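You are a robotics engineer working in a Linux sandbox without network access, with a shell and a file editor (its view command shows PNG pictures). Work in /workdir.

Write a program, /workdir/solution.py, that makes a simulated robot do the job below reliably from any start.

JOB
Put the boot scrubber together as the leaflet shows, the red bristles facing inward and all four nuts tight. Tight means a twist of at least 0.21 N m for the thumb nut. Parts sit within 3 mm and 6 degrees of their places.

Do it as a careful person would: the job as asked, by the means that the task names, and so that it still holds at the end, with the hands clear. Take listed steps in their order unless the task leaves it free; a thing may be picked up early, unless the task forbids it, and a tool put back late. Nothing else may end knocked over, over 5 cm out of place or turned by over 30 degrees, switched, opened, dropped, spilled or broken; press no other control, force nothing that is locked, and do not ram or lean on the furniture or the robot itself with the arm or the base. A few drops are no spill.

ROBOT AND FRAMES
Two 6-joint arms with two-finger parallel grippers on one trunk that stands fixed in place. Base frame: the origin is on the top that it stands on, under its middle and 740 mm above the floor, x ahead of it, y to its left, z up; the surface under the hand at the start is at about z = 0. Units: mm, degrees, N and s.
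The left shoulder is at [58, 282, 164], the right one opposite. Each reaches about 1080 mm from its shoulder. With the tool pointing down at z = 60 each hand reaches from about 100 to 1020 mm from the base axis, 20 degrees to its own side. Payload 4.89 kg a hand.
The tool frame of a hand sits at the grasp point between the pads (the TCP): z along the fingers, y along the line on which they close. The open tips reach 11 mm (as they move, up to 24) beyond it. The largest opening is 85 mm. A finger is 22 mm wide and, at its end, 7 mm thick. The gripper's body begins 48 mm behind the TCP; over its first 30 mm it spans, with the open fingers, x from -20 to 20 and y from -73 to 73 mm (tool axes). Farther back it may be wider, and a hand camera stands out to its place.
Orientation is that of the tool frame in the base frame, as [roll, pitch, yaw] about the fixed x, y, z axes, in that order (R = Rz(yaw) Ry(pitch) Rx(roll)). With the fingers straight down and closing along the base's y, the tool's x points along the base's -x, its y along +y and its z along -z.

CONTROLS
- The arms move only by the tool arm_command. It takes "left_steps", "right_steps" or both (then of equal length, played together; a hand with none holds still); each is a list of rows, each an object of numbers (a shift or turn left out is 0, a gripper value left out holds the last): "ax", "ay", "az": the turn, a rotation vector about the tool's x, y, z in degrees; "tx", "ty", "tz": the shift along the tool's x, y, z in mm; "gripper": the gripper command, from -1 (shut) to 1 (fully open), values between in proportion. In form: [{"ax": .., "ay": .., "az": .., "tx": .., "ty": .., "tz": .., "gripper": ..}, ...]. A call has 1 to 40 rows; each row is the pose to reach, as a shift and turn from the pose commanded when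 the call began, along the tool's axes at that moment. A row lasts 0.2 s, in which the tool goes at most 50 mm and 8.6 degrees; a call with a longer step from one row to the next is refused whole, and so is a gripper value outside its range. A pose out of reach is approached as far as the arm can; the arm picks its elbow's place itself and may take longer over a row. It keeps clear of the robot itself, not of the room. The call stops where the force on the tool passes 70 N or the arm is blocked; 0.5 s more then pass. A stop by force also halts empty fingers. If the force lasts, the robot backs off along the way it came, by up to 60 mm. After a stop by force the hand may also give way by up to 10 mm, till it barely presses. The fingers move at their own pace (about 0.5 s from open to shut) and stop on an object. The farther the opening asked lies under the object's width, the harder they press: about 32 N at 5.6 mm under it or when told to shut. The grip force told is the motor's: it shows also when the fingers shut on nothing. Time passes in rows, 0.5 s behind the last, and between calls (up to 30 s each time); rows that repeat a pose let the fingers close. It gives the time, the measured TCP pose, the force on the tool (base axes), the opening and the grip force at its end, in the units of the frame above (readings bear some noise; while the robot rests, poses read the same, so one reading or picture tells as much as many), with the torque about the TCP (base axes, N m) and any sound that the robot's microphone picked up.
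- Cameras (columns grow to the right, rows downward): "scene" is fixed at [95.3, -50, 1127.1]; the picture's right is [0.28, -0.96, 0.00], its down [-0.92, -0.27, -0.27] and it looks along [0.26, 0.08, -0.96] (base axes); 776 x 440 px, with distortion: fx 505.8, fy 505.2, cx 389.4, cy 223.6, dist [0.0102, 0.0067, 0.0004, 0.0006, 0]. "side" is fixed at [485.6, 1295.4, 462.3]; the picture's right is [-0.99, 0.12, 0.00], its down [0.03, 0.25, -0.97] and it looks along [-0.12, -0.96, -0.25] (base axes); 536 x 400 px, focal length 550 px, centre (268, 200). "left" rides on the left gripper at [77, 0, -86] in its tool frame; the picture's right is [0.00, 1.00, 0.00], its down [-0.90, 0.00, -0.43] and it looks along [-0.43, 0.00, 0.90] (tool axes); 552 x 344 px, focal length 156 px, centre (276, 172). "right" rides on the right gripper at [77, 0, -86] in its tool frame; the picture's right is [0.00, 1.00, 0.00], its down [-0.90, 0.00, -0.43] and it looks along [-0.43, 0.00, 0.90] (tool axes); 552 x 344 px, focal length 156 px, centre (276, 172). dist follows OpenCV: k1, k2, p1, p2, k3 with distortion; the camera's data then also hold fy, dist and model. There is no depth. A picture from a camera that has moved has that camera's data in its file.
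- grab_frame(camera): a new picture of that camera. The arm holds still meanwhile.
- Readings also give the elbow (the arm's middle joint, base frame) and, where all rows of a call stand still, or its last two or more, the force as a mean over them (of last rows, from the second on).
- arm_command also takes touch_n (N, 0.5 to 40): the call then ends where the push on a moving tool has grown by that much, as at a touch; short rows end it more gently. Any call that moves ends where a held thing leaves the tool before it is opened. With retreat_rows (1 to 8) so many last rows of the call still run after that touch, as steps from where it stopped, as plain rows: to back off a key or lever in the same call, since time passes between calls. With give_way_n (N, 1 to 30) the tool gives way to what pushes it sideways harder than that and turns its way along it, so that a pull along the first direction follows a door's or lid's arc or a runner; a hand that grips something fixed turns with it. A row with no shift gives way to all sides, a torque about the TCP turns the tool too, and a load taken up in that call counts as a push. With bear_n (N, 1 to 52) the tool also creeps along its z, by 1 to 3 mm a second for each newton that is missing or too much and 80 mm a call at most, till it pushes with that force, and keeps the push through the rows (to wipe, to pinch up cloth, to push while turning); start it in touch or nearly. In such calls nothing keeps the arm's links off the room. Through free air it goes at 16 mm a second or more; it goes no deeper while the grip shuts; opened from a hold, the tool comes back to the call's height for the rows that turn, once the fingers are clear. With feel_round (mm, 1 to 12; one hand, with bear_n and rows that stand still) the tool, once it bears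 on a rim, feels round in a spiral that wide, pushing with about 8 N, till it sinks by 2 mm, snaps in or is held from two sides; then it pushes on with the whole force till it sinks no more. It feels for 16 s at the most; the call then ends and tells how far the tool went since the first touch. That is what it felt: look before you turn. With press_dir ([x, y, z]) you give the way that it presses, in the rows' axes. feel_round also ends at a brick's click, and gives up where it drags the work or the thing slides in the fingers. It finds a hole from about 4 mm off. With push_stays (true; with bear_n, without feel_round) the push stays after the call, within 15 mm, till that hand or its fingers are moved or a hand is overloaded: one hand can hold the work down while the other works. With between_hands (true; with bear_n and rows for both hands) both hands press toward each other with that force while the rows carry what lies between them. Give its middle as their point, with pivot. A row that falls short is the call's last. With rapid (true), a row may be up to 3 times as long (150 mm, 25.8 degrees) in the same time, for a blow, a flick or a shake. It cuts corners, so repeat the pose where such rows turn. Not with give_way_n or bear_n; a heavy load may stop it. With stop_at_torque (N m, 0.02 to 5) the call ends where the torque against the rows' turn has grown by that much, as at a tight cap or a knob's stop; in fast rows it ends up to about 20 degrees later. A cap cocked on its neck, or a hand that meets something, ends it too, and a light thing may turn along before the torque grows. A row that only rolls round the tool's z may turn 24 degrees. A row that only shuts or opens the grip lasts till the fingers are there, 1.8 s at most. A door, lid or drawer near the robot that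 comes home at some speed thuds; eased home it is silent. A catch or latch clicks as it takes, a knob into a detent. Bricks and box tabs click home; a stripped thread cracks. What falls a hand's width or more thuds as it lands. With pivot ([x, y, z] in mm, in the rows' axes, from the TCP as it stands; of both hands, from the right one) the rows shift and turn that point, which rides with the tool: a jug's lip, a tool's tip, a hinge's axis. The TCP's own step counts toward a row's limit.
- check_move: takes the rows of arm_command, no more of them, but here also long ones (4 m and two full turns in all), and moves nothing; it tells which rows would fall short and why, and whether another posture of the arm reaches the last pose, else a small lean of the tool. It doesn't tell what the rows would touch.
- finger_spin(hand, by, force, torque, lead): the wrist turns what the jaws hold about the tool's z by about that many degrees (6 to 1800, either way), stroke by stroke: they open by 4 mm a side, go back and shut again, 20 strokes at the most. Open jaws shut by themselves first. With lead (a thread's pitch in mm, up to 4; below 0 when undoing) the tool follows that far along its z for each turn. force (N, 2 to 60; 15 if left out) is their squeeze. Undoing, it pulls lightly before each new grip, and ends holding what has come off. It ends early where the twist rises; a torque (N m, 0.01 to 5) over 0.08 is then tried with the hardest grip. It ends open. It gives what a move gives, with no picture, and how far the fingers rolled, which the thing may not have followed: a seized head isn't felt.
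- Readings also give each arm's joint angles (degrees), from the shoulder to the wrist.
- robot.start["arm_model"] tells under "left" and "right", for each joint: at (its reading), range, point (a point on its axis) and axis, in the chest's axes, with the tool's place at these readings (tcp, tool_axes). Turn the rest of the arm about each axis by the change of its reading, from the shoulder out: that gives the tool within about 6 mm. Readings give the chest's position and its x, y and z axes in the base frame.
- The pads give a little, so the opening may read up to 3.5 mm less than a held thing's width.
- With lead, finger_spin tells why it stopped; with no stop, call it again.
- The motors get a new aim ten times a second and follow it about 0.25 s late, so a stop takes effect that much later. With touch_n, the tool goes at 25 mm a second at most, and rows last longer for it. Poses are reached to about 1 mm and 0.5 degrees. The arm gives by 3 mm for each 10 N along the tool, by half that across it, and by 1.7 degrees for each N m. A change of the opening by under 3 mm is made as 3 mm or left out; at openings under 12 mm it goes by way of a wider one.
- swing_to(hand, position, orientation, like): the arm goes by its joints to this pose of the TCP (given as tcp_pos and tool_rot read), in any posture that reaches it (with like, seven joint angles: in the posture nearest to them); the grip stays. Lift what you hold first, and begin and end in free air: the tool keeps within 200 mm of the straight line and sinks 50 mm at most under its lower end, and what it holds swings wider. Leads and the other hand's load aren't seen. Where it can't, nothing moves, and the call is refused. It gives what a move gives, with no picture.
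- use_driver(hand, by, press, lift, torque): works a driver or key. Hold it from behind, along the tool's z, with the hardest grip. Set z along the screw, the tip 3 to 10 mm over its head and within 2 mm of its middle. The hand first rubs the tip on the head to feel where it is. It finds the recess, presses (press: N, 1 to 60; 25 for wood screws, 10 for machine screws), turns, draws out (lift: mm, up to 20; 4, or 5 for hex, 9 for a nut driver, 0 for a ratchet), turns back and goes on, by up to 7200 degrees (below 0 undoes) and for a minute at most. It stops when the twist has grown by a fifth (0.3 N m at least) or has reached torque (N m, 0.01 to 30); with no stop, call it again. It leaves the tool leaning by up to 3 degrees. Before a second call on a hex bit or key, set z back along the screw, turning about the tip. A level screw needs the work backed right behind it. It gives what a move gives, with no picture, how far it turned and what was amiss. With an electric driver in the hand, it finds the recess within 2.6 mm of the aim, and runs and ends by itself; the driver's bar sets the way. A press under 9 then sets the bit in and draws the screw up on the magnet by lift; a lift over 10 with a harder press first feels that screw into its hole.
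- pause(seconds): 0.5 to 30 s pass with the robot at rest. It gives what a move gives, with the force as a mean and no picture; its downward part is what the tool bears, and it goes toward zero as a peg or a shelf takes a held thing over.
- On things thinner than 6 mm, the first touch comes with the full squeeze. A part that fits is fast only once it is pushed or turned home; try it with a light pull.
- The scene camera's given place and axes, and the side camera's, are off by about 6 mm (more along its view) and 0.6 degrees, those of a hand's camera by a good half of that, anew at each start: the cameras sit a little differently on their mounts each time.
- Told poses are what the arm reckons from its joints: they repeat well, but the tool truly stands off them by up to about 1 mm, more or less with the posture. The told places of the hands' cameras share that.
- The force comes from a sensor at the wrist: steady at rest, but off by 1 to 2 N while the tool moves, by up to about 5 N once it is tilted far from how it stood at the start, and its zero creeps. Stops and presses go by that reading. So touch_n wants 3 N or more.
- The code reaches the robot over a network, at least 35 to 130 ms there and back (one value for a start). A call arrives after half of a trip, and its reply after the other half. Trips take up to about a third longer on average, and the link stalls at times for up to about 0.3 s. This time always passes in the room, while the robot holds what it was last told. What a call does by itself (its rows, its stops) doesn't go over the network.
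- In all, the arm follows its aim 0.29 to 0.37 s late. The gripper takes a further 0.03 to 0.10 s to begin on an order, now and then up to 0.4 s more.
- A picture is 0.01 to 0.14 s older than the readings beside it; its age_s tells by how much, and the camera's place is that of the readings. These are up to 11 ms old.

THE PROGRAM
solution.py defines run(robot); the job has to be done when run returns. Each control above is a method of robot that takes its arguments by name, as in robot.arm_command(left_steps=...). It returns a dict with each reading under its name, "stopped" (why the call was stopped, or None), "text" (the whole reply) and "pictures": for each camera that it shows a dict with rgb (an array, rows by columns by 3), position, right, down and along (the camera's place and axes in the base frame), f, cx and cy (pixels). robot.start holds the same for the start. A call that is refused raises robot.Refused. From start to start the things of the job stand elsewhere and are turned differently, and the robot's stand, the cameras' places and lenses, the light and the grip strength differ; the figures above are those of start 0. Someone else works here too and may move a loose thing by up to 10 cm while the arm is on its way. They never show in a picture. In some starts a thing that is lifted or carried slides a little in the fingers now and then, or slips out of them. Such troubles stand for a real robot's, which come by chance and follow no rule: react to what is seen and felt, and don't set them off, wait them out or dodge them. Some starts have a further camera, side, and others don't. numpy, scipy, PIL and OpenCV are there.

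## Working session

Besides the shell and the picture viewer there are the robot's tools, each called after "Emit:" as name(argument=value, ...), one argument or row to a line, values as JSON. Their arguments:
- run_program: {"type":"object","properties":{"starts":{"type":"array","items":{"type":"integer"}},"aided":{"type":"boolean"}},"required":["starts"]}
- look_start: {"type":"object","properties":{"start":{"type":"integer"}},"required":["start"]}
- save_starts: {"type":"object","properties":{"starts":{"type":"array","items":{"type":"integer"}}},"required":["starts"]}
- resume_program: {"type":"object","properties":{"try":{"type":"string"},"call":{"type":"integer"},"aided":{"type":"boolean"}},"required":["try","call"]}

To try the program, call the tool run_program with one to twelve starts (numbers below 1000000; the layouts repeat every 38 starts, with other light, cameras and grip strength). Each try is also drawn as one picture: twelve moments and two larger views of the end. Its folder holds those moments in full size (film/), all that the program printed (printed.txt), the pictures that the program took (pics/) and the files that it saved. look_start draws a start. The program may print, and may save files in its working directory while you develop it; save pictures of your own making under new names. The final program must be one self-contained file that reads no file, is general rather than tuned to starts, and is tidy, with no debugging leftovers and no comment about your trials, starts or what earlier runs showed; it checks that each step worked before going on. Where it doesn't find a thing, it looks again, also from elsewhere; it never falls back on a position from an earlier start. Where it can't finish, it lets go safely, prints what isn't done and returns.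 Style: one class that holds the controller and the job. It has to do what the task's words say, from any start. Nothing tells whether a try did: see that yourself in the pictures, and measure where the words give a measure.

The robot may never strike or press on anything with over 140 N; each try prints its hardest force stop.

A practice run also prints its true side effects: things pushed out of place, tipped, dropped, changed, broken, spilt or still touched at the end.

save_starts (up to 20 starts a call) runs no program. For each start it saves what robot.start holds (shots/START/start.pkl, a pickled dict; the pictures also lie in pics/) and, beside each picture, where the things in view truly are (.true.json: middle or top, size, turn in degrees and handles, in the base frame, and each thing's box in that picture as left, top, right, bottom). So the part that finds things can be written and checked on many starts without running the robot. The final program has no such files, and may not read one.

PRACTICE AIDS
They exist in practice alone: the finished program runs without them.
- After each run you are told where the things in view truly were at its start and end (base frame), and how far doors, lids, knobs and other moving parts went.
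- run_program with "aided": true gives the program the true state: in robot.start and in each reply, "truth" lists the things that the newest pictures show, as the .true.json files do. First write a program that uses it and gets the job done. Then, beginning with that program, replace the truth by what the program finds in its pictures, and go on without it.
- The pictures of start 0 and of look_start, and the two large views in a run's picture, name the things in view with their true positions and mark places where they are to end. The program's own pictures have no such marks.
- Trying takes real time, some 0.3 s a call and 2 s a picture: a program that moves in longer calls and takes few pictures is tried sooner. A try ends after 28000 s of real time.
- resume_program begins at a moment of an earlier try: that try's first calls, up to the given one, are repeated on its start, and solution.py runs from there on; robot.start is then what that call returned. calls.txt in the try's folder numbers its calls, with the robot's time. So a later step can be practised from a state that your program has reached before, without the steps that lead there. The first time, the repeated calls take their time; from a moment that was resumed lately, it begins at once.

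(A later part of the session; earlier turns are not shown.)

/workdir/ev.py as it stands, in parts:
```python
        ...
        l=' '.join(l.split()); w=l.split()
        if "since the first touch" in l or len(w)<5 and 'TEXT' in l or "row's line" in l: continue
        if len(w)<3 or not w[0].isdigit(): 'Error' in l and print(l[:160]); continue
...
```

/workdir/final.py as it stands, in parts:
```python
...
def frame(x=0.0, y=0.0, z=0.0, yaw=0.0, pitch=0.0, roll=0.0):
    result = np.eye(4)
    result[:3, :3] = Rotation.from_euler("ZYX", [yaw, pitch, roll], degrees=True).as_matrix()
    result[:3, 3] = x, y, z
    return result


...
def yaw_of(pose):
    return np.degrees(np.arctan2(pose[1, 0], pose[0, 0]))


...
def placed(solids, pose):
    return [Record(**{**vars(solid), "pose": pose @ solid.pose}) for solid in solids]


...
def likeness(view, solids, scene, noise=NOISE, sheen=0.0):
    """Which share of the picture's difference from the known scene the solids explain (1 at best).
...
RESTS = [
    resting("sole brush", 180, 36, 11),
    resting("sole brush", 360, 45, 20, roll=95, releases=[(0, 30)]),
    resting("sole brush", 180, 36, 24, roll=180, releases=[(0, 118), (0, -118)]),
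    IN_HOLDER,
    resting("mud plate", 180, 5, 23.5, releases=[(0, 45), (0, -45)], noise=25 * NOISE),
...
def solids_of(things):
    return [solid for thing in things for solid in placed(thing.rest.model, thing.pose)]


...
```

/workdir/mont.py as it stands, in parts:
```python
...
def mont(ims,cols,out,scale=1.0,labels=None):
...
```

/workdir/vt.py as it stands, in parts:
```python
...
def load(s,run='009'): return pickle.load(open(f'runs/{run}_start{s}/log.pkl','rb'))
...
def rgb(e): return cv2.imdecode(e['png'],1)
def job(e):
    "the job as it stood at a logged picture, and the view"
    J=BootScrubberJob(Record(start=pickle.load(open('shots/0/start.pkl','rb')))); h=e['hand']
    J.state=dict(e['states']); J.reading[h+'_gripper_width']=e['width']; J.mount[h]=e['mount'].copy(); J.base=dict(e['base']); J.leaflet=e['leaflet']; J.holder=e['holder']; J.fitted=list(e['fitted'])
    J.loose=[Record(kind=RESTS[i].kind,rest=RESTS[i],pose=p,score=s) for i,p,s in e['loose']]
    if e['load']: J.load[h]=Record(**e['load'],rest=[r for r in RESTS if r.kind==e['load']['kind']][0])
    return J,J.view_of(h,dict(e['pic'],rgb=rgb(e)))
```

```bash
cd /workdir && sed -i 's/if "since the first touch" in l or/if "head pan" in l and len(w)<10 or "since the first touch" in l or/' ev.py && N=9 W=110 python ev.py 028; cat runs/028_*/printed.txt; grep -c leant runs/028_*/dev.txt | grep -v ":0"
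```

```text
== 028_start212
59 413 set_aside L -> True
93 652 set_aside R -> True
98 687 END 14 cpu 79
== 028_start213
29 213 set_aside L -> True
37 271 TEXT L hand out of reach, approached as far as the arm can: row 2 (row 2: the arm would meet the robot'
37 271 SHORT [0 -0.1 -9 -0.1 0 0 ] [246 363 56 -123 20 0]
38 293 set_aside L -> True
39 312 INSPECT R <sol0 [170 -124 23] 60 -0.00> 59.91 -> None
57 461 TEXT 2 (L hand): the held thing L the tool;
57 461 SHORT [-0.6 0.3 0.7 0 -0.1 0.1] [377 459 122 -105]
57 461 INSERT L (100,58)
82 656 TEXT 2 (R hand): the held thing L the tool;
122 974 END 14 cpu 155
== 028_start214
23 142 TEXT heard: thud | 7 (L hand): the held thing L the tool;
23 142 SHORT [-0.5 -1.1 -0.8 0 0.2 0.1] [442 -72 195 90]
23 142 INSERT L (0,58)
29 206 set_aside L -> True
65 511 INSPECT L <spa6 [314 -112 23] 0 -20.51> 0.00 -> None
67 535 INSPECT R <spa6 [478 -187 23] 0 0.00> 0.00 -> None
75 599 NOWAY R [293 -429 164 -180] [63 -220 164 180] 2
86 722 set_aside L -> True
99 817 TEXT 2 (R hand): the held thing L the tool;
139 1183 END 14 cpu 205
== 028_start215
23 139 TEXT 2 (L hand): the held thing L the tool;
23 139 SHORT [0 -0.1 0.5 0 0 -0.1] [304 284 104 57]
23 139 INSERT L (0,58)
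33 217 TEXT heard: thud | 3 (L hand): the held thing L the tool;
33 217 SHORT [0.2 0.1 -0.4 0 0 0.1] [623 416 195 100]
34 226 INSERT L (0,-58)
36 241 INSPECT L <sol0 [536 139 22] 98 -63.25> -82.33 -> None
40 278 INSPECT L <sol2 [676 423 20] 99 0.00> 99.47 -> None
42 288 INSPECT L <sol2 [679 425 20] 100 0.00> 100.02 -> None
169 1352 END 14 cpu 268
== 028_start216
84 603 set_aside R -> True
89 629 NOWAY R [370 4 176 0] [246 -417 233 0] 2
93 664 set_aside R -> True
98 696 END 14 cpu 80
== 028_start217
21 125 INSPECT L <sol0 [514 398 22] 96 -0.00> 96.37 -> None
30 197 set_aside L -> True
35 228 NOWAY L [300 -34 96 105] [165 253 92 149] 2
39 269 set_aside L -> True
68 480 set_aside L -> True
82 595 set_aside R -> True
107 761 END 14 cpu 88
== 028_start218
34 227 set_aside L -> True
60 421 INSPECT R <spa6 [481 -486 23] 0 -4.73> 0.00 -> None
64 461 set_aside L -> True
98 718 set_aside R -> True
103 751 END 14 cpu 75
== 028_start219
84 583 set_aside R -> True
93 646 set_aside R -> True
98 681 END 14 cpu 69
== 028_start220
34 226 set_aside L -> True
93 679 set_aside R -> True
98 711 END 14 cpu 80
== 028_start221
32 200 SHOWS L <> [176.9 337.8 0 113.1] 3.50 True d 3.9 like 0.21
32 200 PICK L <sol0 [177 338 22] 113 0.82> (0,0) [204 275 106 -67 -20 0] w 54.1 direct None
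36 233 set_aside L -> True
95 660 set_aside R -> True
100 694 END 14 cpu 76
== 028_start222
46 308 NOWAY L [109 158 95 -60] [89 196 127 -60] 2
59 421 set_aside L -> True
72 514 TEXT 2 (R hand): the held thing L the tool;
72 514 SHORT [0.2 -0.3 0.8 0 0.2 0.1] [333 -154 100 5]
72 514 INSERT R (-87,0)
97 716 TEXT 1 (R hand): the held thing L the tool;
97 716 SHORT [-7.3 -2.3 -43.1 0 0 0 ] [251 -302 97 15 -10 0]
103 772 set_aside R -> True
107 807 set_aside R -> True
112 841 END 14 cpu 111
== 028_start238
32 258 set_aside L -> True
41 334 set_aside L -> True
87 706 TEXT 2 (L hand): the held thing L the tool;
87 706 SHORT [-0.4 0.4 -0.5 0 0.2 0 ] [316 -52 97 -30]
87 706 INSERT L (100,-58)
92 752 NOWAY L [256 -70 84 55 48 6] [215 -134 95 60 50 0] 2
93 774 set_aside L -> True
101 826 INSERT L (100,58)
104 852 INSPECT L <thu13 [118 -12 10] 0 0.00> 75.00 -> None
135 1163 END 14 cpu 188
```

Emit:
run_program(
  starts=[223,224,225,226,227,228,229,230,231,232,233,234],
  aided=true,
)

```text
start 223: the program ran to its end; ended at 731 s after 560 calls; force stops 0; side effects: none; picture: runs/029_start223/film.png
truly, at the start (base frame, mm): boot scrubber base middle [384.0, -128.0, 57.0], turned -79.0 degrees; sole brush middle [362.0, 364.0, 23.0], turned 96.0 degrees; sole brush middle [634.0, 125.0, 23.0], turned -91.0 degrees; sole brush middle [316.0, 167.0, 23.0], turned 179.0 degrees; mud plate middle [490.0, 118.0, 32.0], turned -88.0 degrees; side brush middle [434.0, -372.0, 18.0], turned -98.0 degrees; side brush middle [444.0, -467.0, 18.0], turned -93.0 degrees; spacer sleeve middle [117.0, 228.0, 23.0], turned 74.0 degrees; spacer sleeve middle [184.0, 244.0, 23.0], turned 150.0 degrees; spacer sleeve middle [114.0, 74.0, 23.0], turned 175.0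 degrees; spacer sleeve middle [306.0, 70.0, 23.0], turned -65.0 degrees; thumb nut middle [177.0, -217.0, 10.0], turned 123.0 degrees; thumb nut middle [287.0, -551.0, 10.0], turned -49.0 degrees; thumb nut middle [272.0, -431.0, 10.0], turned -176.0 degrees; thumb nut middle [148.0, -333.0, 10.0], turned -157.0 degrees; leaflet middle [637.0, -197.0, 133.0], turned -89.0 degrees
truly, at the end (base frame, mm): boot scrubber base middle [384.0, -129.0, 57.0], turned -79.0 degrees; sole brush middle [460.0, -113.0, 39.0], turned 101.0 degrees; sole brush middle [404.0, -124.0, 39.0], turned -79.0 degrees; sole brush middle [347.0, -136.0, 39.0], turned 101.0 degrees; mud plate middle [300.0, -145.0, 42.0], turned -79.0 degrees; side brush middle [387.0, -40.0, 80.0], turned -79.0 degrees; side brush middle [420.0, -210.0, 80.0], turned 101.0 degrees; spacer sleeve middle [328.0, -38.0, 39.0], turned 63.0 degrees; spacer sleeve middle [442.0, -15.0, 39.0], turned 152.0 degrees; spacer sleeve middle [480.0, -213.0, 39.0], turned 169.0 degrees; spacer sleeve middle [366.0, -234.0, 39.0], turned -68.0 degrees; thumb nut middle [480.0, -212.0, 115.0], turned 119.0 degrees; thumb nut middle [366.0, -234.0, 115.0], turned -55.0 degrees; thumb nut middle [442.0, -16.0, 115.0], turned 177.0 degrees; thumb nut middle [328.0, -37.0, 115.0], turned -67.0 degrees

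start 224: the program ran to its end; ended at 706 s after 572 calls; force stops 0; side effects: none; picture: runs/029_start224/film.png
truly, at the start (base frame, mm): boot scrubber base middle [360.0, 199.0, 57.0], turned -86.0 degrees; sole brush middle [147.0, 649.0, 23.0], turned 27.0 degrees; sole brush middle [429.0, 575.0, 23.0], turned -7.0 degrees; sole brush middle [382.0, 426.0, 23.0], turned -92.0 degrees; mud plate middle [498.0, 444.0, 32.0], turned -90.0 degrees; side brush middle [430.0, 14.0, 18.0], turned -90.0 degrees; side brush middle [206.0, -135.0, 18.0], turned 15.0 degrees; spacer sleeve middle [171.0, 498.0, 23.0], turned 159.0 degrees; spacer sleeve middle [207.0, 387.0, 23.0], turned 144.0 degrees; spacer sleeve middle [296.0, 415.0, 23.0], turned 115.0 degrees; spacer sleeve middle [566.0, 512.0, 23.0], turned 5.0 degrees; thumb nut middle [286.0, -134.0, 10.0], turned -3.0 degrees; thumb nut middle [350.0, -82.0, 10.0], turned -95.0 degrees; thumb nut middle [302.0, -197.0, 10.0], turned -179.0 degrees; thumb nut middle [471.0, -111.0, 10.0], turned -72.0 degrees; leaflet middle [639.0, 128.0, 133.0], turned -94.0 degrees
truly, at the end (base frame, mm): boot scrubber base middle [360.0, 199.0, 57.0], turned -86.0 degrees; sole brush middle [380.0, 201.0, 39.0], turned 94.0 degrees; sole brush middle [438.0, 204.0, 39.0], turned -86.0 degrees; sole brush middle [322.0, 196.0, 39.0], turned -86.0 degrees; mud plate middle [274.0, 193.0, 42.0], turned -86.0 degrees; side brush middle [386.0, 113.0, 80.0], turned 94.0 degrees; side brush middle [375.0, 287.0, 80.0], turned -86.0 degrees; spacer sleeve middle [432.0, 304.0, 39.0], turned 177.0 degrees; spacer sleeve middle [316.0, 296.0, 39.0], turned 144.0 degrees; spacer sleeve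 middle [444.0, 105.0, 39.0], turned 118.0 degrees; spacer sleeve middle [329.0, 96.0, 39.0], turned 11.0 degrees; thumb nut middle [315.0, 296.0, 115.0], turned 1.0 degrees; thumb nut middle [329.0, 96.0, 115.0], turned -92.0 degrees; thumb nut middle [445.0, 104.0, 115.0], turned -175.0 degrees; thumb nut middle [431.0, 304.0, 115.0], turned -69.0 degrees

start 225: the program ran to its end; ended at 742 s after 583 calls; force stops 0; side effects: none; picture: runs/029_start225/film.png
truly, at the start (base frame, mm): boot scrubber base middle [202.0, 71.0, 57.0], turned -92.0 degrees; sole brush middle [184.0, 349.0, 23.0], turned 83.0 degrees; sole brush middle [268.0, 320.0, 23.0], turned -94.0 degrees; sole brush middle [386.0, 235.0, 23.0], turned -98.0 degrees; mud plate middle [454.0, 223.0, 32.0], turned -93.0 degrees; side brush middle [163.0, -165.0, 18.0], turned 138.0 degrees; side brush middle [344.0, -172.0, 18.0], turned -119.0 degrees; spacer sleeve middle [423.0, 443.0, 23.0], turned -105.0 degrees; spacer sleeve middle [313.0, 494.0, 23.0], turned -119.0 degrees; spacer sleeve middle [378.0, 385.0, 23.0], turned 5.0 degrees; spacer sleeve middle [562.0, 363.0, 23.0], turned -98.0 degrees; thumb nut middle [359.0, 112.0, 10.0], turned 93.0 degrees; thumb nut middle [237.0, -438.0, 10.0], turned -142.0 degrees; thumb nut middle [277.0, -333.0, 10.0], turned 126.0 degrees; thumb nut middle [432.0, -296.0, 10.0], turned 175.0 degrees; leaflet middle [594.0, -30.0, 133.0], turned -90.0 degrees
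truly, at the end (base frame, mm): boot scrubber base middle [202.0, 71.0, 57.0], turned -92.0 degrees; sole brush middle [222.0, 71.0, 39.0], turned 88.0 degrees; sole brush middle [164.0, 73.0, 39.0], turned -92.0 degrees; sole brush middle [280.0, 69.0, 39.0], turned -92.0 degrees; mud plate middle [116.0, 74.0, 42.0], turned -92.0 degrees; side brush middle [226.0, 157.0, 80.0], turned -92.0 degrees; side brush middle [220.0, -16.0, 80.0], turned 88.0 degrees; spacer sleeve middle [161.0, -28.0, 39.0], turned -116.0 degrees; spacer sleeve middle [168.0, 172.0, 39.0], turned -113.0 degrees; spacer sleeve middle [277.0, -32.0, 39.0], turned 4.0 degrees; spacer sleeve middle [284.0, 169.0, 39.0], turned -102.0 degrees; thumb nut middle [277.0, -32.0, 115.0], turned 90.0 degrees; thumb nut middle [167.0, 172.0, 115.0], turned -147.0 degrees; thumb nut middle [283.0, 168.0, 115.0], turned 120.0 degrees; thumb nut middle [161.0, -28.0, 115.0], turned 173.0 degrees

start 226: the program ran to its end; ended at 717 s after 597 calls; force stops 0; side effects: none; picture: runs/029_start226/film.png
truly, at the start (base frame, mm): boot scrubber base middle [315.0, -9.0, 57.0], turned 168.0 degrees; sole brush middle [180.0, 213.0, 23.0], turned 59.0 degrees; sole brush middle [219.0, 406.0, 23.0], turned -55.0 degrees; sole brush middle [415.0, 235.0, 23.0], turned -90.0 degrees; mud plate middle [485.0, 278.0, 32.0], turned -102.0 degrees; side brush middle [421.0, -202.0, 18.0], turned -92.0 degrees; side brush middle [539.0, -301.0, 18.0], turned -79.0 degrees; spacer sleeve middle [289.0, 233.0, 23.0], turned -64.0 degrees; spacer sleeve middle [304.0, 306.0, 23.0], turned -102.0 degrees; spacer sleeve middle [342.0, 258.0, 23.0], turned -108.0 degrees; spacer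 sleeve middle [529.0, 426.0, 23.0], turned 171.0 degrees; thumb nut middle [383.0, -360.0, 10.0], turned -168.0 degrees; thumb nut middle [267.0, -302.0, 10.0], turned 165.0 degrees; thumb nut middle [330.0, -283.0, 10.0], turned -57.0 degrees; thumb nut middle [239.0, -384.0, 10.0], turned -95.0 degrees; leaflet middle [643.0, 12.0, 133.0], turned -90.0 degrees
truly, at the end (base frame, mm): boot scrubber base middle [315.0, -9.0, 57.0], turned 168.0 degrees; sole brush middle [322.0, 28.0, 39.0], turned -12.0 degrees; sole brush middle [310.0, -29.0, 39.0], turned -12.0 degrees; sole brush middle [298.0, -86.0, 39.0], turned -13.0 degrees; mud plate middle [334.0, 74.0, 42.0], turned -13.0 degrees; side brush middle [395.0, -48.0, 80.0], turned 168.0 degrees; side brush middle [226.0, -11.0, 80.0], turned -12.0 degrees; spacer sleeve middle [421.0, 7.0, 39.0], turned -62.0 degrees; spacer sleeve middle [396.0, -108.0, 39.0], turned -114.0 degrees; spacer sleeve middle [200.0, -65.0, 39.0], turned 174.0 degrees; thumb nut middle [225.0, 49.0, 115.0], turned -96.0 degrees; thumb nut middle [421.0, 6.0, 115.0], turned 169.0 degrees; thumb nut middle [200.0, -65.0, 115.0], turned -55.0 degrees; thumb nut middle [396.0, -107.0, 115.0], turned -93.0 degrees

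start 227: the program ran to its end; ended at 782 s after 614 calls; force stops 0; side effects: none; picture: runs/029_start227/film.png
truly, at the start (base frame, mm): boot scrubber base middle [389.0, -144.0, 57.0], turned -97.0 degrees; sole brush middle [225.0, 145.0, 23.0], turned 75.0 degrees; sole brush middle [612.0, 140.0, 23.0], turned 65.0 degrees; sole brush middle [144.0, 275.0, 23.0], turned -17.0 degrees; mud plate middle [438.0, 183.0, 32.0], turned -115.0 degrees; side brush middle [259.0, -540.0, 18.0], turned -144.0 degrees; side brush middle [422.0, -478.0, 18.0], turned 35.0 degrees; spacer sleeve middle [226.0, 22.0, 23.0], turned -98.0 degrees; spacer sleeve middle [542.0, 345.0, 23.0], turned -159.0 degrees; spacer sleeve middle [328.0, 133.0, 23.0], turned 39.0 degrees; spacer sleeve middle [355.0, 208.0, 23.0], turned 49.0 degrees; thumb nut middle [269.0, -331.0, 10.0], turned -126.0 degrees; thumb nut middle [178.0, -416.0, 10.0], turned 62.0 degrees; thumb nut middle [185.0, -259.0, 10.0], turned -62.0 degrees; thumb nut middle [389.0, -343.0, 10.0], turned 4.0 degrees; leaflet middle [644.0, -198.0, 133.0], turned -93.0 degrees
truly, at the end (base frame, mm): boot scrubber base middle [389.0, -144.0, 57.0], turned -97.0 degrees; sole brush middle [467.0, -153.0, 39.0], turned 84.0 degrees; sole brush middle [352.0, -139.0, 39.0], turned 83.0 degrees; sole brush middle [409.0, -146.0, 39.0], turned -96.0 degrees; mud plate middle [304.0, -134.0, 42.0], turned -96.0 degrees; side brush middle [419.0, -60.0, 80.0], turned -97.0 degrees; side brush middle [399.0, -233.0, 80.0], turned 83.0 degrees; spacer sleeve middle [363.0, -40.0, 39.0], turned -106.0 degrees; spacer sleeve middle [478.0, -54.0, 39.0], turned -165.0 degrees; spacer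 sleeve middle [340.0, -239.0, 39.0], turned 32.0 degrees; spacer sleeve middle [456.0, -252.0, 39.0], turned 44.0 degrees; thumb nut middle [363.0, -40.0, 115.0], turned -133.0 degrees; thumb nut middle [340.0, -239.0, 115.0], turned 54.0 degrees; thumb nut middle [478.0, -54.0, 115.0], turned -68.0 degrees; thumb nut middle [455.0, -252.0, 115.0], turned -1.0 degrees

start 228: the program ran to its end; ended at 620 s after 521 calls; force stops 0; side effects: none; picture: runs/029_start228/film.png
truly, at the start (base frame, mm): boot scrubber base middle [392.0, -10.0, 57.0], turned -83.0 degrees; sole brush middle [181.0, 128.0, 23.0], turned -109.0 degrees; sole brush middle [636.0, 327.0, 23.0], turned 155.0 degrees; sole brush middle [320.0, 425.0, 23.0], turned 118.0 degrees; mud plate middle [365.0, 242.0, 32.0], turned -63.0 degrees; side brush middle [427.0, -208.0, 18.0], turned -80.0 degrees; side brush middle [408.0, -324.0, 18.0], turned -68.0 degrees; spacer sleeve middle [543.0, 217.0, 23.0], turned 104.0 degrees; spacer sleeve middle [474.0, 272.0, 23.0], turned -42.0 degrees; spacer sleeve middle [414.0, 354.0, 23.0], turned -66.0 degrees; spacer sleeve middle [255.0, 257.0, 23.0], turned -134.0 degrees; thumb nut middle [87.0, -144.0, 10.0], turned 69.0 degrees; thumb nut middle [576.0, -391.0, 10.0], turned 50.0 degrees; thumb nut middle [283.0, -205.0, 10.0], turned -177.0 degrees; thumb nut middle [303.0, -463.0, 10.0], turned -107.0 degrees; leaflet middle [645.0, -96.0, 133.0], turned -88.0 degrees
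truly, at the end (base frame, mm): boot scrubber base middle [392.0, -10.0, 57.0], turned -83.0 degrees; sole brush middle [470.0, -1.0, 39.0], turned -83.0 degrees; sole brush middle [355.0, -15.0, 39.0], turned 96.0 degrees; sole brush middle [412.0, -8.0, 39.0], turned 97.0 degrees; mud plate middle [307.0, -21.0, 42.0], turned -83.0 degrees; side brush middle [402.0, 78.0, 80.0], turned -83.0 degrees; side brush middle [423.0, -94.0, 80.0], turned 97.0 degrees; spacer sleeve middle [343.0, 85.0, 39.0], turned 121.0 degrees; spacer sleeve middle [482.0, -101.0, 39.0], turned -35.0 degrees; spacer sleeve middle [458.0, 98.0, 39.0], turned -60.0 degrees; spacer sleeve middle [367.0, -115.0, 39.0], turned -127.0 degrees; thumb nut middle [458.0, 98.0, 115.0], turned 76.0 degrees; thumb nut middle [367.0, -114.0, 115.0], turned 57.0 degrees; thumb nut middle [482.0, -100.0, 115.0], turned -171.0 degrees; thumb nut middle [343.0, 85.0, 115.0], turned -101.0 degrees

start 229: the program ran to its end; ended at 1043 s after 728 calls; force stops 0; side effects: none; picture: runs/029_start229/film.png
truly, at the start (base frame, mm): boot scrubber base middle [351.0, 13.0, 57.0], turned -90.0 degrees; sole brush middle [218.0, 269.0, 23.0], turned 38.0 degrees; sole brush middle [329.0, 242.0, 23.0], turned -99.0 degrees; sole brush middle [428.0, 227.0, 23.0], turned -104.0 degrees; mud plate middle [506.0, 237.0, 32.0], turned -90.0 degrees; side brush middle [409.0, -205.0, 18.0], turned -89.0 degrees; side brush middle [408.0, -346.0, 18.0], turned -118.0 degrees; spacer sleeve middle [516.0, 87.0, 23.0], turned 129.0 degrees; spacer sleeve middle [464.0, 361.0, 23.0], turned 72.0 degrees; spacer sleeve middle [470.0, 411.0, 23.0], turned 127.0 degrees; spacer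 sleeve middle [343.0, 448.0, 23.0], turned 60.0 degrees; thumb nut middle [534.0, -381.0, 10.0], turned -34.0 degrees; thumb nut middle [271.0, -268.0, 10.0], turned 72.0 degrees; thumb nut middle [162.0, -103.0, 10.0], turned -74.0 degrees; thumb nut middle [234.0, -391.0, 10.0], turned -45.0 degrees; slotted holder middle [506.0, 237.0, 12.0], turned -90.0 degrees
truly, at the end (base frame, mm): boot scrubber base middle [351.0, 13.0, 57.0], turned -90.0 degrees; sole brush middle [371.0, 14.0, 39.0], turned 90.0 degrees; sole brush middle [430.0, 13.0, 39.0], turned -90.0 degrees; sole brush middle [314.0, 13.0, 39.0], turned -90.0 degrees; mud plate middle [266.0, 13.0, 42.0], turned 90.0 degrees; side brush middle [372.0, 100.0, 80.0], turned -90.0 degrees; side brush middle [372.0, -74.0, 80.0], turned 91.0 degrees; spacer sleeve middle [314.0, -88.0, 39.0], turned 129.0 degrees; spacer sleeve middle [430.0, 113.0, 39.0], turned 72.0 degrees; spacer sleeve middle [431.0, -87.0, 39.0], turned 128.0 degrees; spacer sleeve middle [314.0, 113.0, 39.0], turned 52.0 degrees; thumb nut middle [314.0, -87.0, 115.0], turned -34.0 degrees; thumb nut middle [429.0, 113.0, 115.0], turned 73.0 degrees; thumb nut middle [430.0, -87.0, 115.0], turned -75.0 degrees; thumb nut middle [313.0, 113.0, 115.0], turned -45.0 degrees

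start 230: the program ran to its end; ended at 844 s after 688 calls; force stops 0; side effects: none; picture: runs/029_start230/film.png
truly, at the start (base frame, mm): boot scrubber base middle [402.0, 194.0, 57.0], turned -95.0 degrees; sole brush middle [275.0, 435.0, 23.0], turned -90.0 degrees; sole brush middle [131.0, 576.0, 23.0], turned 153.0 degrees; sole brush middle [377.0, 379.0, 23.0], turned -170.0 degrees; mud plate middle [489.0, 454.0, 32.0], turned -90.0 degrees; side brush middle [383.0, 1.0, 18.0], turned -89.0 degrees; side brush middle [376.0, -86.0, 18.0], turned -78.0 degrees; spacer sleeve middle [559.0, 541.0, 23.0], turned 167.0 degrees; spacer sleeve middle [354.0, 517.0, 23.0], turned 143.0 degrees; spacer sleeve middle [357.0, 565.0, 23.0], turned 107.0 degrees; spacer sleeve middle [167.0, 352.0, 23.0], turned -69.0 degrees; thumb nut middle [169.0, 66.0, 10.0], turned 53.0 degrees; thumb nut middle [372.0, -220.0, 10.0], turned -162.0 degrees; thumb nut middle [543.0, -143.0, 10.0], turned 63.0 degrees; thumb nut middle [180.0, -72.0, 10.0], turned -173.0 degrees; leaflet middle [639.0, 110.0, 133.0], turned -90.0 degrees
truly, at the end (base frame, mm): boot scrubber base middle [401.0, 194.0, 57.0], turned -95.0 degrees; sole brush middle [364.0, 197.0, 39.0], turned -95.0 degrees; sole brush middle [422.0, 192.0, 39.0], turned 85.0 degrees; sole brush middle [479.0, 187.0, 39.0], turned -95.0 degrees; mud plate middle [316.0, 201.0, 42.0], turned -95.0 degrees; side brush middle [414.0, 106.0, 80.0], turned 85.0 degrees; side brush middle [431.0, 279.0, 80.0], turned -95.0 degrees; spacer sleeve middle [471.0, 88.0, 39.0], turned 160.0 degrees; spacer sleeve middle [355.0, 98.0, 39.0], turned 145.0 degrees; spacer sleeve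 middle [489.0, 287.0, 39.0], turned 107.0 degrees; spacer sleeve middle [373.0, 297.0, 39.0], turned -73.0 degrees; thumb nut middle [355.0, 98.0, 115.0], turned 46.0 degrees; thumb nut middle [488.0, 287.0, 115.0], turned -168.0 degrees; thumb nut middle [373.0, 297.0, 115.0], turned 57.0 degrees; thumb nut middle [471.0, 88.0, 115.0], turned -178.0 degrees

start 231: the program ran to its end; ended at 754 s after 579 calls; force stops 0; side effects: none; picture: runs/029_start231/film.png
truly, at the start (base frame, mm): boot scrubber base middle [367.0, -91.0, 57.0], turned 92.0 degrees; sole brush middle [549.0, 310.0, 23.0], turned 30.0 degrees; sole brush middle [376.0, 144.0, 23.0], turned -177.0 degrees; sole brush middle [241.0, 371.0, 23.0], turned 174.0 degrees; mud plate middle [490.0, 135.0, 32.0], turned -90.0 degrees; side brush middle [429.0, -298.0, 18.0], turned -87.0 degrees; side brush middle [437.0, -381.0, 18.0], turned 83.0 degrees; spacer sleeve middle [148.0, 83.0, 23.0], turned -54.0 degrees; spacer sleeve middle [211.0, -10.0, 23.0], turned 139.0 degrees; spacer sleeve middle [249.0, 141.0, 23.0], turned -90.0 degrees; spacer sleeve middle [335.0, 302.0, 23.0], turned -87.0 degrees; thumb nut middle [194.0, -420.0, 10.0], turned -91.0 degrees; thumb nut middle [489.0, -558.0, 10.0], turned 44.0 degrees; thumb nut middle [246.0, -560.0, 10.0], turned 86.0 degrees; thumb nut middle [473.0, -488.0, 10.0], turned -3.0 degrees; slotted holder middle [490.0, 135.0, 12.0], turned -90.0 degrees
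truly, at the end (base frame, mm): boot scrubber base middle [366.0, -91.0, 57.0], turned 92.0 degrees; sole brush middle [404.0, -91.0, 39.0], turned 91.0 degrees; sole brush middle [288.0, -93.0, 39.0], turned -88.0 degrees; sole brush middle [346.0, -92.0, 39.0], turned 91.0 degrees; mud plate middle [452.0, -89.0, 42.0], turned -89.0 degrees; side brush middle [348.0, -179.0, 80.0], turned 92.0 degrees; side brush middle [344.0, -5.0, 80.0], turned -89.0 degrees; spacer sleeve middle [285.0, 7.0, 39.0], turned -54.0 degrees; spacer sleeve middle [407.0, -190.0, 39.0], turned 143.0 degrees; spacer sleeve middle [401.0, 10.0, 39.0], turned -88.0 degrees; spacer sleeve middle [290.0, -193.0, 39.0], turned -86.0 degrees; thumb nut middle [407.0, -190.0, 115.0], turned -88.0 degrees; thumb nut middle [401.0, 9.0, 115.0], turned 46.0 degrees; thumb nut middle [291.0, -194.0, 115.0], turned 87.0 degrees; thumb nut middle [285.0, 6.0, 115.0], turned -1.0 degrees

start 232: the program ran to its end; ended at 779 s after 618 calls; force stops 0; side effects: none; picture: runs/029_start232/film.png
truly, at the start (base frame, mm): boot scrubber base middle [221.0, -109.0, 57.0], turned -90.0 degrees; sole brush middle [208.0, 172.0, 23.0], turned -90.0 degrees; sole brush middle [110.0, 271.0, 23.0], turned -135.0 degrees; sole brush middle [312.0, 347.0, 23.0], turned -22.0 degrees; mud plate middle [423.0, 140.0, 32.0], turned -76.0 degrees; side brush middle [330.0, -298.0, 18.0], turned -90.0 degrees; side brush middle [324.0, -421.0, 18.0], turned 78.0 degrees; spacer sleeve middle [236.0, 76.0, 23.0], turned 122.0 degrees; spacer sleeve middle [401.0, 264.0, 23.0], turned 179.0 degrees; spacer sleeve middle [155.0, 110.0, 23.0], turned 46.0 degrees; spacer sleeve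 middle [271.0, 230.0, 23.0], turned 167.0 degrees; thumb nut middle [19.0, -289.0, 10.0], turned 152.0 degrees; thumb nut middle [89.0, -281.0, 10.0], turned 144.0 degrees; thumb nut middle [229.0, -575.0, 10.0], turned 174.0 degrees; thumb nut middle [336.0, -509.0, 10.0], turned 29.0 degrees; leaflet middle [526.0, -192.0, 133.0], turned -90.0 degrees
truly, at the end (base frame, mm): boot scrubber base middle [220.0, -109.0, 57.0], turned -90.0 degrees; sole brush middle [299.0, -109.0, 39.0], turned -90.0 degrees; sole brush middle [241.0, -109.0, 39.0], turned -90.0 degrees; sole brush middle [183.0, -109.0, 39.0], turned -90.0 degrees; mud plate middle [135.0, -110.0, 42.0], turned -90.0 degrees; side brush middle [242.0, -196.0, 80.0], turned 90.0 degrees; side brush middle [241.0, -23.0, 80.0], turned -90.0 degrees; spacer sleeve middle [300.0, -210.0, 39.0], turned 110.0 degrees; spacer sleeve middle [183.0, -10.0, 39.0], turned 179.0 degrees; spacer sleeve middle [184.0, -210.0, 39.0], turned 46.0 degrees; spacer sleeve middle [299.0, -10.0, 39.0], turned 156.0 degrees; thumb nut middle [299.0, -9.0, 115.0], turned -164.0 degrees; thumb nut middle [183.0, -10.0, 115.0], turned -168.0 degrees; thumb nut middle [299.0, -209.0, 115.0], turned 177.0 degrees; thumb nut middle [183.0, -210.0, 115.0], turned 30.0 degrees

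start 233: the program ran to its end; ended at 709 s after 540 calls; force stops 0; side effects: none; picture: runs/029_start233/film.png
truly, at the start (base frame, mm): boot scrubber base middle [361.0, 192.0, 57.0], turned -84.0 degrees; sole brush middle [318.0, 533.0, 23.0], turned -91.0 degrees; sole brush middle [417.0, 463.0, 23.0], turned 92.0 degrees; sole brush middle [261.0, 668.0, 23.0], turned -169.0 degrees; mud plate middle [486.0, 478.0, 32.0], turned -98.0 degrees; side brush middle [386.0, 12.0, 18.0], turned -91.0 degrees; side brush middle [374.0, -94.0, 18.0], turned -92.0 degrees; spacer sleeve middle [560.0, 421.0, 23.0], turned -1.0 degrees; spacer sleeve middle [365.0, 712.0, 23.0], turned -91.0 degrees; spacer sleeve middle [226.0, 441.0, 23.0], turned -156.0 degrees; spacer sleeve middle [584.0, 555.0, 23.0], turned 155.0 degrees; thumb nut middle [130.0, -57.0, 10.0], turned 144.0 degrees; thumb nut middle [493.0, -119.0, 10.0], turned -10.0 degrees; thumb nut middle [231.0, -127.0, 10.0], turned -142.0 degrees; thumb nut middle [130.0, 90.0, 10.0], turned -97.0 degrees; leaflet middle [646.0, 152.0, 133.0], turned -88.0 degrees
truly, at the end (base frame, mm): boot scrubber base middle [361.0, 192.0, 57.0], turned -84.0 degrees; sole brush middle [323.0, 189.0, 39.0], turned -84.0 degrees; sole brush middle [381.0, 195.0, 39.0], turned 96.0 degrees; sole brush middle [439.0, 200.0, 39.0], turned -84.0 degrees; mud plate middle [276.0, 185.0, 42.0], turned -84.0 degrees; side brush middle [390.0, 108.0, 80.0], turned 96.0 degrees; side brush middle [374.0, 281.0, 80.0], turned -84.0 degrees; spacer sleeve middle [430.0, 300.0, 39.0], turned 5.0 degrees; spacer sleeve middle [334.0, 89.0, 39.0], turned -86.0 degrees; spacer sleeve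 middle [315.0, 288.0, 39.0], turned -152.0 degrees; spacer sleeve middle [449.0, 100.0, 39.0], turned 162.0 degrees; thumb nut middle [449.0, 100.0, 115.0], turned 149.0 degrees; thumb nut middle [429.0, 299.0, 115.0], turned -6.0 degrees; thumb nut middle [314.0, 288.0, 115.0], turned -136.0 degrees; thumb nut middle [333.0, 89.0, 115.0], turned -92.0 degrees

start 234: the program ran to its end; ended at 767 s after 589 calls; force stops 0; side effects: none; picture: runs/029_start234/film.png
truly, at the start (base frame, mm): boot scrubber base middle [394.0, -28.0, 57.0], turned -98.0 degrees; sole brush middle [114.0, 186.0, 23.0], turned 2.0 degrees; sole brush middle [283.0, 201.0, 23.0], turned -81.0 degrees; sole brush middle [638.0, 322.0, 23.0], turned -166.0 degrees; mud plate middle [426.0, 236.0, 32.0], turned -106.0 degrees; side brush middle [470.0, -501.0, 18.0], turned 74.0 degrees; side brush middle [411.0, -327.0, 18.0], turned -11.0 degrees; spacer sleeve middle [333.0, 340.0, 23.0], turned 46.0 degrees; spacer sleeve middle [361.0, 391.0, 23.0], turned -91.0 degrees; spacer sleeve middle [532.0, 177.0, 23.0], turned 47.0 degrees; spacer sleeve middle [144.0, 283.0, 23.0], turned 61.0 degrees; thumb nut middle [500.0, -243.0, 10.0], turned 70.0 degrees; thumb nut middle [161.0, -318.0, 10.0], turned -104.0 degrees; thumb nut middle [325.0, -245.0, 10.0], turned -118.0 degrees; thumb nut middle [329.0, -340.0, 10.0], turned -24.0 degrees; leaflet middle [645.0, -79.0, 133.0], turned -90.0 degrees
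truly, at the end (base frame, mm): boot scrubber base middle [394.0, -28.0, 57.0], turned -98.0 degrees; sole brush middle [413.0, -30.0, 39.0], turned 82.0 degrees; sole brush middle [471.0, -39.0, 39.0], turned -98.0 degrees; sole brush middle [357.0, -23.0, 39.0], turned -98.0 degrees; mud plate middle [309.0, -15.0, 42.0], turned -98.0 degrees; side brush middle [402.0, -116.0, 80.0], turned 82.0 degrees; side brush middle [426.0, 56.0, 80.0], turned -98.0 degrees; spacer sleeve middle [457.0, -137.0, 39.0], turned 59.0 degrees; spacer sleeve middle [486.0, 60.0, 39.0], turned 42.0 degrees; spacer sleeve middle [371.0, 76.0, 39.0], turned 59.0 degrees; thumb nut middle [457.0, -138.0, 115.0], turned 78.0 degrees; thumb nut middle [371.0, 77.0, 115.0], turned -97.0 degrees; thumb nut middle [342.0, -121.0, 115.0], turned -112.0 degrees; thumb nut middle [486.0, 60.0, 115.0], turned -17.0 degrees
```

```bash
cd /workdir && N=30 W=110 python ev.py 029 | grep -v -E "set_aside . -> True|SHORT|INSERT|NOWAY" ; cat runs/029_*/printed.txt; grep -c leant runs/029_*/dev.txt | grep -v ":0"
```

```text
== 029_start223
98 730 END 14 cpu 64
== 029_start224
26 149 INSPECT L <sol0 [381 425 22] 88 -183.13> 88.36 -> None
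52 340 INSPECT L <spa6 [198 48 23] 0 -4.59> 90.00 -> None
53 349 INSPECT L <spa6 [513 236 23] 0 0.00> 0.00 -> None
101 706 END 14 cpu 75
== 029_start225
26 152 INSPECT L <sol0 [269 321 22] 86 -154.90> -93.60 -> None
103 741 END 14 cpu 70
== 029_start226
86 598 PICK R <thu11 [267 -302 10] 0 0.91> (-100,58) [281 -306 102 -15 -10 0] w 40.0 direct None
104 717 END 14 cpu 71
== 029_start227
31 195 INSPECT L <sol0 [144 276 22] 163 -124.92> -17.05 -> None
90 681 TEXT L hand out of reach, approached as far as the arm can: row 11 (row 11: the arm would meet the othe
104 781 END 14 cpu 85
== 029_start228
94 620 END 14 cpu 59
== 029_start229
28 172 TEXT heard: thud | 3 (L hand): the held thing L the tool;
38 251 TEXT 2 (L hand): the held thing L the tool;
52 362 TEXT 2 (L hand): the held thing L the tool;
59 446 LOWER_IN L (0,-106) 4 proud 50.1 force [0.5, 0.0, -2.3]
61 480 LOWER_IN L (0,-106) 6 proud 50.1 force [-0.4, 1.3, -2.7]
63 514 LOWER_IN L (0,-106) 9 proud 50.4 force [-0.6, 0.7, -2.7]
69 612 hand_over L -> R
125 1042 END 14 cpu 148
== 029_start230
32 202 TEXT head pan, tilt: [20.7, 60.4] | heard: thud | 3 (L hand): the held thing L the tool;
41 276 SHOWS L <> [130.6 574.4 0 151.7] 3.50 True d 4.0 like 0.75
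41 276 PICK L <sol0 [131 574 22] 152 0.75> (0,0) [230 521 93 -28 -40 0] w 54.1 direct None
77 590 TEXT head pan, tilt: [20.7, 60.4] | 1 (L hand): the held thing L the tool;
114 844 END 14 cpu 113
== 029_start231
102 754 END 14 cpu 70
== 029_start232
32 200 SHOWS L <> [111.2 273.2 0 45 ] 3.50 True d 4.6 like 0.80
32 200 PICK L <sol0 [111 273 23] 45 0.80> (0,0) [50 212 106 -135 -20 0] w 54.0 direct None
108 779 END 14 cpu 69
== 029_start233
56 408 INSPECT R <spa6 [481 -454 23] 0 -4.21> 0.00 -> None
57 415 INSPECT R <spa6 [512 -211 23] 0 -3.92> 0.00 -> None
96 709 END 14 cpu 65
== 029_start234
31 206 INSPECT R <sol0 [118 190 22] 4 -0.00> 4.07 -> None
57 433 INSPECT R <spa6 [104 257 23] 0 -4.44> 30.00 -> None
100 767 END 14 cpu 71
```

```bash
cd /workdir && awk '$1>=49 && $1<=66' runs/029_start229/dev.txt | grep -v "review" | cut -c1-200 | head -32; python - <<'EOF'
from vt import *
L=load(229,'029')
mont([rgb(L[i])[60:300,130:430] for i in (51,54,55,56,57,58)],3,'v/a.png',1.3,[f"{i} {L[i]['tag']}" for i in (51,54,55,56,57,58)])
EOF
```

```text
49 343 shows left <> [372.2  12.8  16.  -89.8] 6.00 True -> True d 1.8 like 0.82
49 343 insert left (0 0 16.00 0) -> True 
49 343 fit sole brush (0 0 16.00 0) -> None 
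50 350 inspect left <mud3 [508 237  32] 90 0.00> 90.30 -> <mud3 [507 237  32] 90 0.87> true [-0.6  0.3  0. ] tilt 0 yaw -90.0
51 353 shows left <> [506.6 236.7   6.   90.4] 3.50 True -> True d 0.5 like 0.90
52 362 TEXT arm_command stopped in row 2 (left hand): the held thing left the tool; the commanded pose is now the measured one
52 362 SHORT [ 0.4 -0.2 -0.5  0.   0.  -0.1] [507. 237. 124.  90.  -0.  -0.]
52 362 pick left <mud3 [507 237  32] 90 0.87> (0 -106 16.00 0) -> True [507. 237. 124.  90.  -0.  -0.] w 0.0 direct True
52 362 INSERT left (0 -106 16.00 0) -> False 
55 401 inspect left <mud4 [507 240  29] 90 0.00> 90.37 -> <mud4 [505 232  36] 90 0.85> true [ 0.9  3.3 -3.9] tilt 0 yaw -90.0
56 410 shows left <> [502.9 232.   10.   90.3] 3.50 True -> True d 1.0 like 0.95
57 422 pick left <mud4 [505 232  36] 90 0.85> (0 -106 16.00 0) -> True [511. 232. 127. -89.  -0.  -5.] w 4.7 direct True
58 428 follow_load left -> <> slid [0. 0. 0.] 0.0 w 4.7 true [ 0.1  4.4 -4. ] tilt 1 yaw -90.0
58 428 base_stayed left <> -> True d 0.6 like 0.67
58 442 TEXT arm_command the left tool went since the first touch: [-0.2, -0.9, -8.9] | stopped in row 3 (left hand): it sank and bears again, or is held from two sides; the commanded pose is now the m
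59 445 follow_load left -> <> slid [0.  0.  4.6] 0.0 w 4.7 true [-0.9  4.9 -5. ] tilt 9 yaw -90.0
59 446 LOWER_IN left (0 -106 16.00 0) 4 -> False proud 50.1 force [0.5, 0.0, -2.3]
60 449 follow_load left -> <> slid [0.  0.  4.6] 0.0 w 4.7 true [-0.7  4.3 -4.9] tilt 3 yaw -90.0
60 449 base_stayed left <> -> True d 0.6 like 0.68
60 476 TEXT arm_command the left tool went since the first touch: [-0.3, -0.1, -6.9]
61 478 follow_load left -> <> slid [0.  0.  7.2] 0.0 w 5.8 true [-0.1  5.7 -0.7] tilt 9 yaw -90.0
61 480 LOWER_IN left (0 -106 16.00 0) 6 -> False proud 50.1 force [-0.4, 1.3, -2.7]
62 483 follow_load left -> <> slid [0.  0.  7.2] 0.0 w 4.7 true [-0.6  5.8 -0.5] tilt 10 yaw -90.0
62 483 base_stayed left <> -> True d 0.5 like 0.68
62 510 TEXT arm_command the left tool went since the first touch: [0.5, -6.1, -2.7]
63 512 follow_load left -> <> slid [0.  0.  7.2] 0.0 w 5.0 true [-0.3  4.6  0.5] tilt 3 yaw -90.0
63 514 LOWER_IN left (0 -106 16.00 0) 9 -> False proud 50.4 force [-0.6, 0.7, -2.7]
63 514 INSERT left (0 -106 16.00 0) -> False 
65 548 inspect left <mud4 [314 249  27] 90 0.00> -89.60 -> <mud5 [314 253   3] -92 0.70> true [-1.   0.5  0.5] tilt 90 yaw -92.0
65 548 set_aside left -> True 
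```

View /workdir/v/a.png

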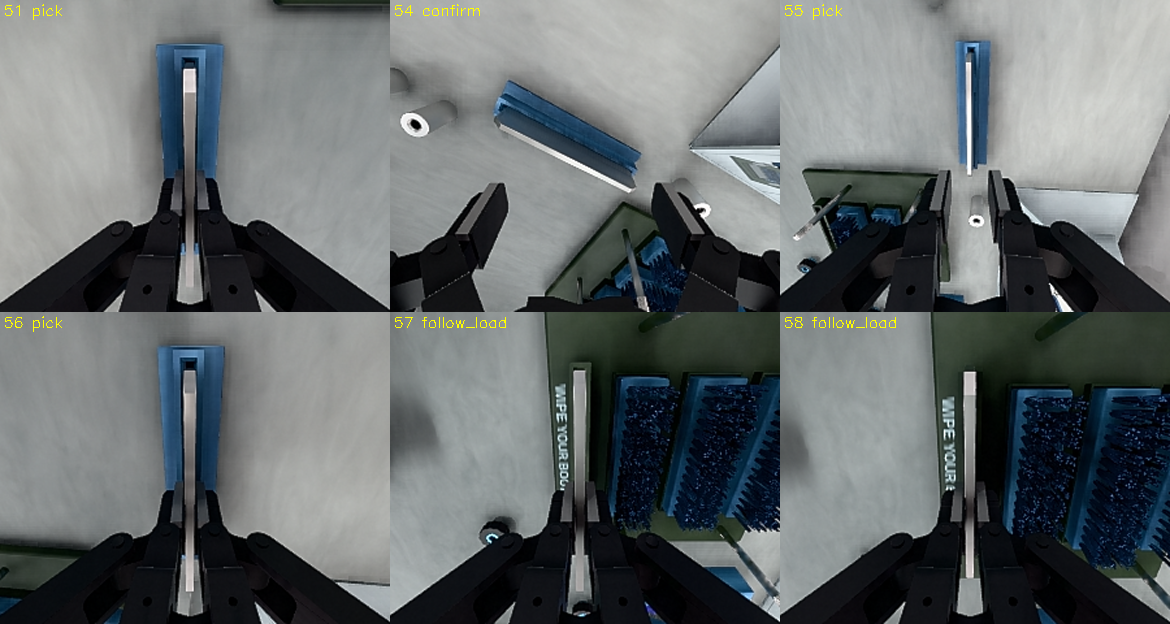

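```bash
cd /workdir && grep -E "inspect .* -> <mud[45]" runs/0{1[5-9],2[0-9]}_*/dev.txt | sed 's#runs/##; s#/dev.txt##; s/inspect.*->//' | cut -c1-140; cat > t38.py <<'EOF'
from vt import *
L=load(229,'029')
for i in (51,52,53,54,55):
    e=L[i]; print(i,e['tag'],None if e['holder'] is None else (e['holder'][:2,3],round(yaw_of(e['holder']),1)),[(t['name'][:5],np.round(t['centre'],1)) for t in e['truth'] if t['name'][:3] in('mud','slo')],[(k,p[:3,3]) for k,p,s in e['loose'] if k in(3,4,5)])
EOF
python t38.py
```

```text
015_start38:41 290  <mud4 [497 414   3] -64 0.68> true [-0.   0.7  0.5] tilt 90 yaw -64.0
015_start44:46 377  <mud4 [303 224   3] 83 0.56> true [-0.3 -0.   0.5] tilt 90 yaw 83.0
015_start51:51 385  <mud4 [348 252   3] 92 0.57> true [-0.1 -0.5  0.5] tilt 90 yaw -87.0
015_start51:54 412  <mud4 [347 252   3] 92 0.69> true [ 0.8 -0.5  0.5] tilt 90 yaw -87.0
015_start51:64 517  <mud4 [336 217   3] 61 0.68> true [0.  1.1 0.5] tilt 90 yaw -118.0
015_start51:70 585  <mud4 [271  62  44] -20 0.90> true [10.1  0.3 -8.7] tilt 90 yaw -21.0
015_start51:73 632  <mud4 [275  80  48] -16 0.71> true [  7.7   0.7 -13.9] tilt 90 yaw -22.0
015_start51:78 691  <mud4 [279  82  35] -23 0.95> true [ 4.1 -1.4 -1.2] tilt 90 yaw -22.0
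015_start51:81 736  <mud4 [285 104  27] 146 0.89> true [ 0.9 -2.9 -1.7] tilt 72 yaw -35.0
015_start51:86 782  <mud4 [286 113  25] 138 0.99> true [ 0.1 -1.9 -0.8] tilt 76 yaw -42.0
015_start51:91 826  <mud4 [278 110  27] 138 0.96> true [-0.3 -1.  -2.5] tilt 76 yaw -43.0
015_start51:94 994  <mud4 [144  49   3] 90 0.56> true [0.3 0.  0.5] tilt 90 yaw 90.0
015_start51:123 1325  <mud4 [144  49   3] 90 0.55> true [0.3 0.2 0.5] tilt 90 yaw 90.0
016_start38:42 309  <mud4 [507 418   3] -65 0.72> true [-0.1 -0.2  0.5] tilt 90 yaw -65.0
016_start39:95 1101  <mud4 [490 266  -3] 92 0.65> true [  4.  -27.6  35.5] tilt 0 yaw -90.0
018_start39:64 627  <mud4 [519 182  26] 92 0.70> true [ 17.3  44.7 -20. ] tilt 84 yaw -89.0
018_start39:66 653  <mud4 [523 188  26] 90 0.87> true [ 12.9  39.  -20. ] tilt 84 yaw -89.0
018_start39:68 684  <mud4 [516 207  26] 91 0.70> true [ 19.6  20.2 -20. ] tilt 84 yaw -89.0
018_start39:70 719  <mud4 [522 212  26] 91 0.85> true [ 14.2  14.9 -20. ] tilt 84 yaw -89.0
018_start39:75 797  <mud4 [521 238  26] 89 0.74> true [ 15.  -11.1 -20. ] tilt 84 yaw -89.0
018_start39:77 823  <mud4 [512 252  26] 91 0.77> true [ 24.4 -24.7 -20. ] tilt 84 yaw -89.0
018_start39:82 923  <mud4 [511 219  47] 90 0.94> true [ 25.3   8.5 -41. ] tilt 84 yaw -89.0
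018_start39:85 1000  <mud4 [513 272  26] 89 0.70> true [ 22.7 -45.2 -20. ] tilt 84 yaw -89.0
018_start39:104 1364  <mud4 [526 162   3] 90 0.66> true [ 9.8 64.8  2.5] tilt 84 yaw -89.0
018_start39:121 1793  <mud4 [513 261  47] 86 0.77> true [ 22.7 -34.2 -40.6] tilt 84 yaw -89.0
018_start39:134 2053  <mud5 [587 199  24] -180 0.70> true [-51.5  27.8 -17.5] tilt 84 yaw -89.0
018_start44:43 400  <mud4 [545  42  26] 90 0.57> true [-152.   233.1  -23. ] tilt 90 yaw 82.0
018_start44:45 425  <mud4 [387 225  26] 93 0.60> true [  5.5  49.7 -23. ] tilt 90 yaw 82.0
018_start44:47 445  <mud4 [392 228  26] 93 0.65> true [  1.2  46.6 -23. ] tilt 90 yaw 82.0
018_start44:55 607  <mud4 [442 171  34] 3 0.70> true [-49.2 104.1 -31. ] tilt 90 yaw 82.0
018_start44:58 644  <mud4 [392 184  26] 72 0.70> true [  0.8  90.9 -23. ] tilt 90 yaw 82.0
018_start44:60 655  <mud4 [398 187  26] 76 0.76> true [ -5.4  87.8 -23. ] tilt 90 yaw 82.0
018_start44:72 899  <mud4 [368 280   0] 82 0.56> true [25.4 -5.   3. ] tilt 90 yaw 82.0
018_start44:90 1261  <mud4 [422 244  31] 71 0.81> true [-29.4  30.9 -28. ] tilt 90 yaw 82.0
018_start44:94 1337  <mud4 [429 254  78] 78 0.73> true [-35.6  20.7 -74.9] tilt 90 yaw 82.0
018_start44:97 1379  <mud4 [442 275  31] 78 0.70> true [-48.7   0.1 -28.1] tilt 90 yaw 82.0
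018_start44:116 1795  <mud4 [543  -3  26] 90 0.70> true [-150.2  278.2  -23. ] tilt 90 yaw 82.0
018_start51:45 353  <mud5 [298 250   3] -95 0.70> true [ 0.1 -0.3  0.5] tilt 90 yaw -94.0
018_start52:45 375  <mud4 [440 -14  44] 37 0.88> true [ 0.7 -4.  -2.1] tilt 164 yaw -143.0
029_start229:55 401  <mud4 [505 232  36] 90 0.85> true [ 0.9  3.3 -3.9] tilt 0 yaw -90.0
029_start229:65 548  <mud5 [314 253   3] -92 0.70> true [-1.   0.5  0.5] tilt 90 yaw -92.0
029_start229:67 575  <mud5 [314 254   3] 88 0.70> true [-1.1  0.4  0.5] tilt 90 yaw -92.0
51 pick None [('mud p', array([507., 237.,  32.])), ('slott', array([506., 237.,  12.]))] [(3, array([506.62, 236.72,   6.  ]))]
52 search (array([506.62, 236.72]), np.float64(90.4)) [('mud p', array([506., 235.,  32.])), ('slott', array([506., 237.,  12.]))] []
53 inspect (array([506.62, 236.72]), np.float64(90.4)) [('mud p', array([506., 235.,  32.])), ('slott', array([506., 237.,  12.]))] [(4, array([506.79, 239.74,   3.  ]))]
54 confirm (array([506.62, 236.72]), np.float64(90.4)) [('mud p', array([506., 235.,  32.])), ('slott', array([506., 237.,  12.]))] [(4, array([506.53, 225.9 ,   3.  ]))]
55 pick (array([506.62, 236.72]), np.float64(90.4)) [('mud p', array([506., 235.,  32.])), ('slott', array([506., 237.,  12.]))] [(4, array([502.89, 232.01,  10.04]))]
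```

```bash
cd /workdir && cat > t38.py <<'EOF'
from vt import *
L=load(229,'029')
J,v=job(L[53]); J2,o=job(L[54])
scene=J2.scene('left')+solids_of([t for t in J2.loose if t.kind!='mud plate'])
r=RESTS[4]
sc=lambda p:[round(likeness(e,placed(r.model,p),scene,**r.leeway),3) for e in (v,o)]
slot=J.holder@frame(z=6)
best=[p for k,p,s in L[55]['loose'] if k==4][0]; first_=[p for k,p,s in L[54]['loose'] if k==4][0]
print('slot',sc(slot),'best',sc(best),'first',sc(first_))
print('perched',sc(slot@frame(z=9,pitch=7)),sc(slot@frame(z=9,pitch=-7)),sc(slot@frame(z=18)))
EOF
python t38.py
```

```text
slot [np.float64(0.867), np.float64(0.098)] best [np.float64(0.835), np.float64(0.233)] first [np.float64(0.848), np.float64(0.002)]
perched [np.float64(0.855), np.float64(-0.306)] [np.float64(0.857), np.float64(-0.222)] [np.float64(0.849), np.float64(-0.603)]
```

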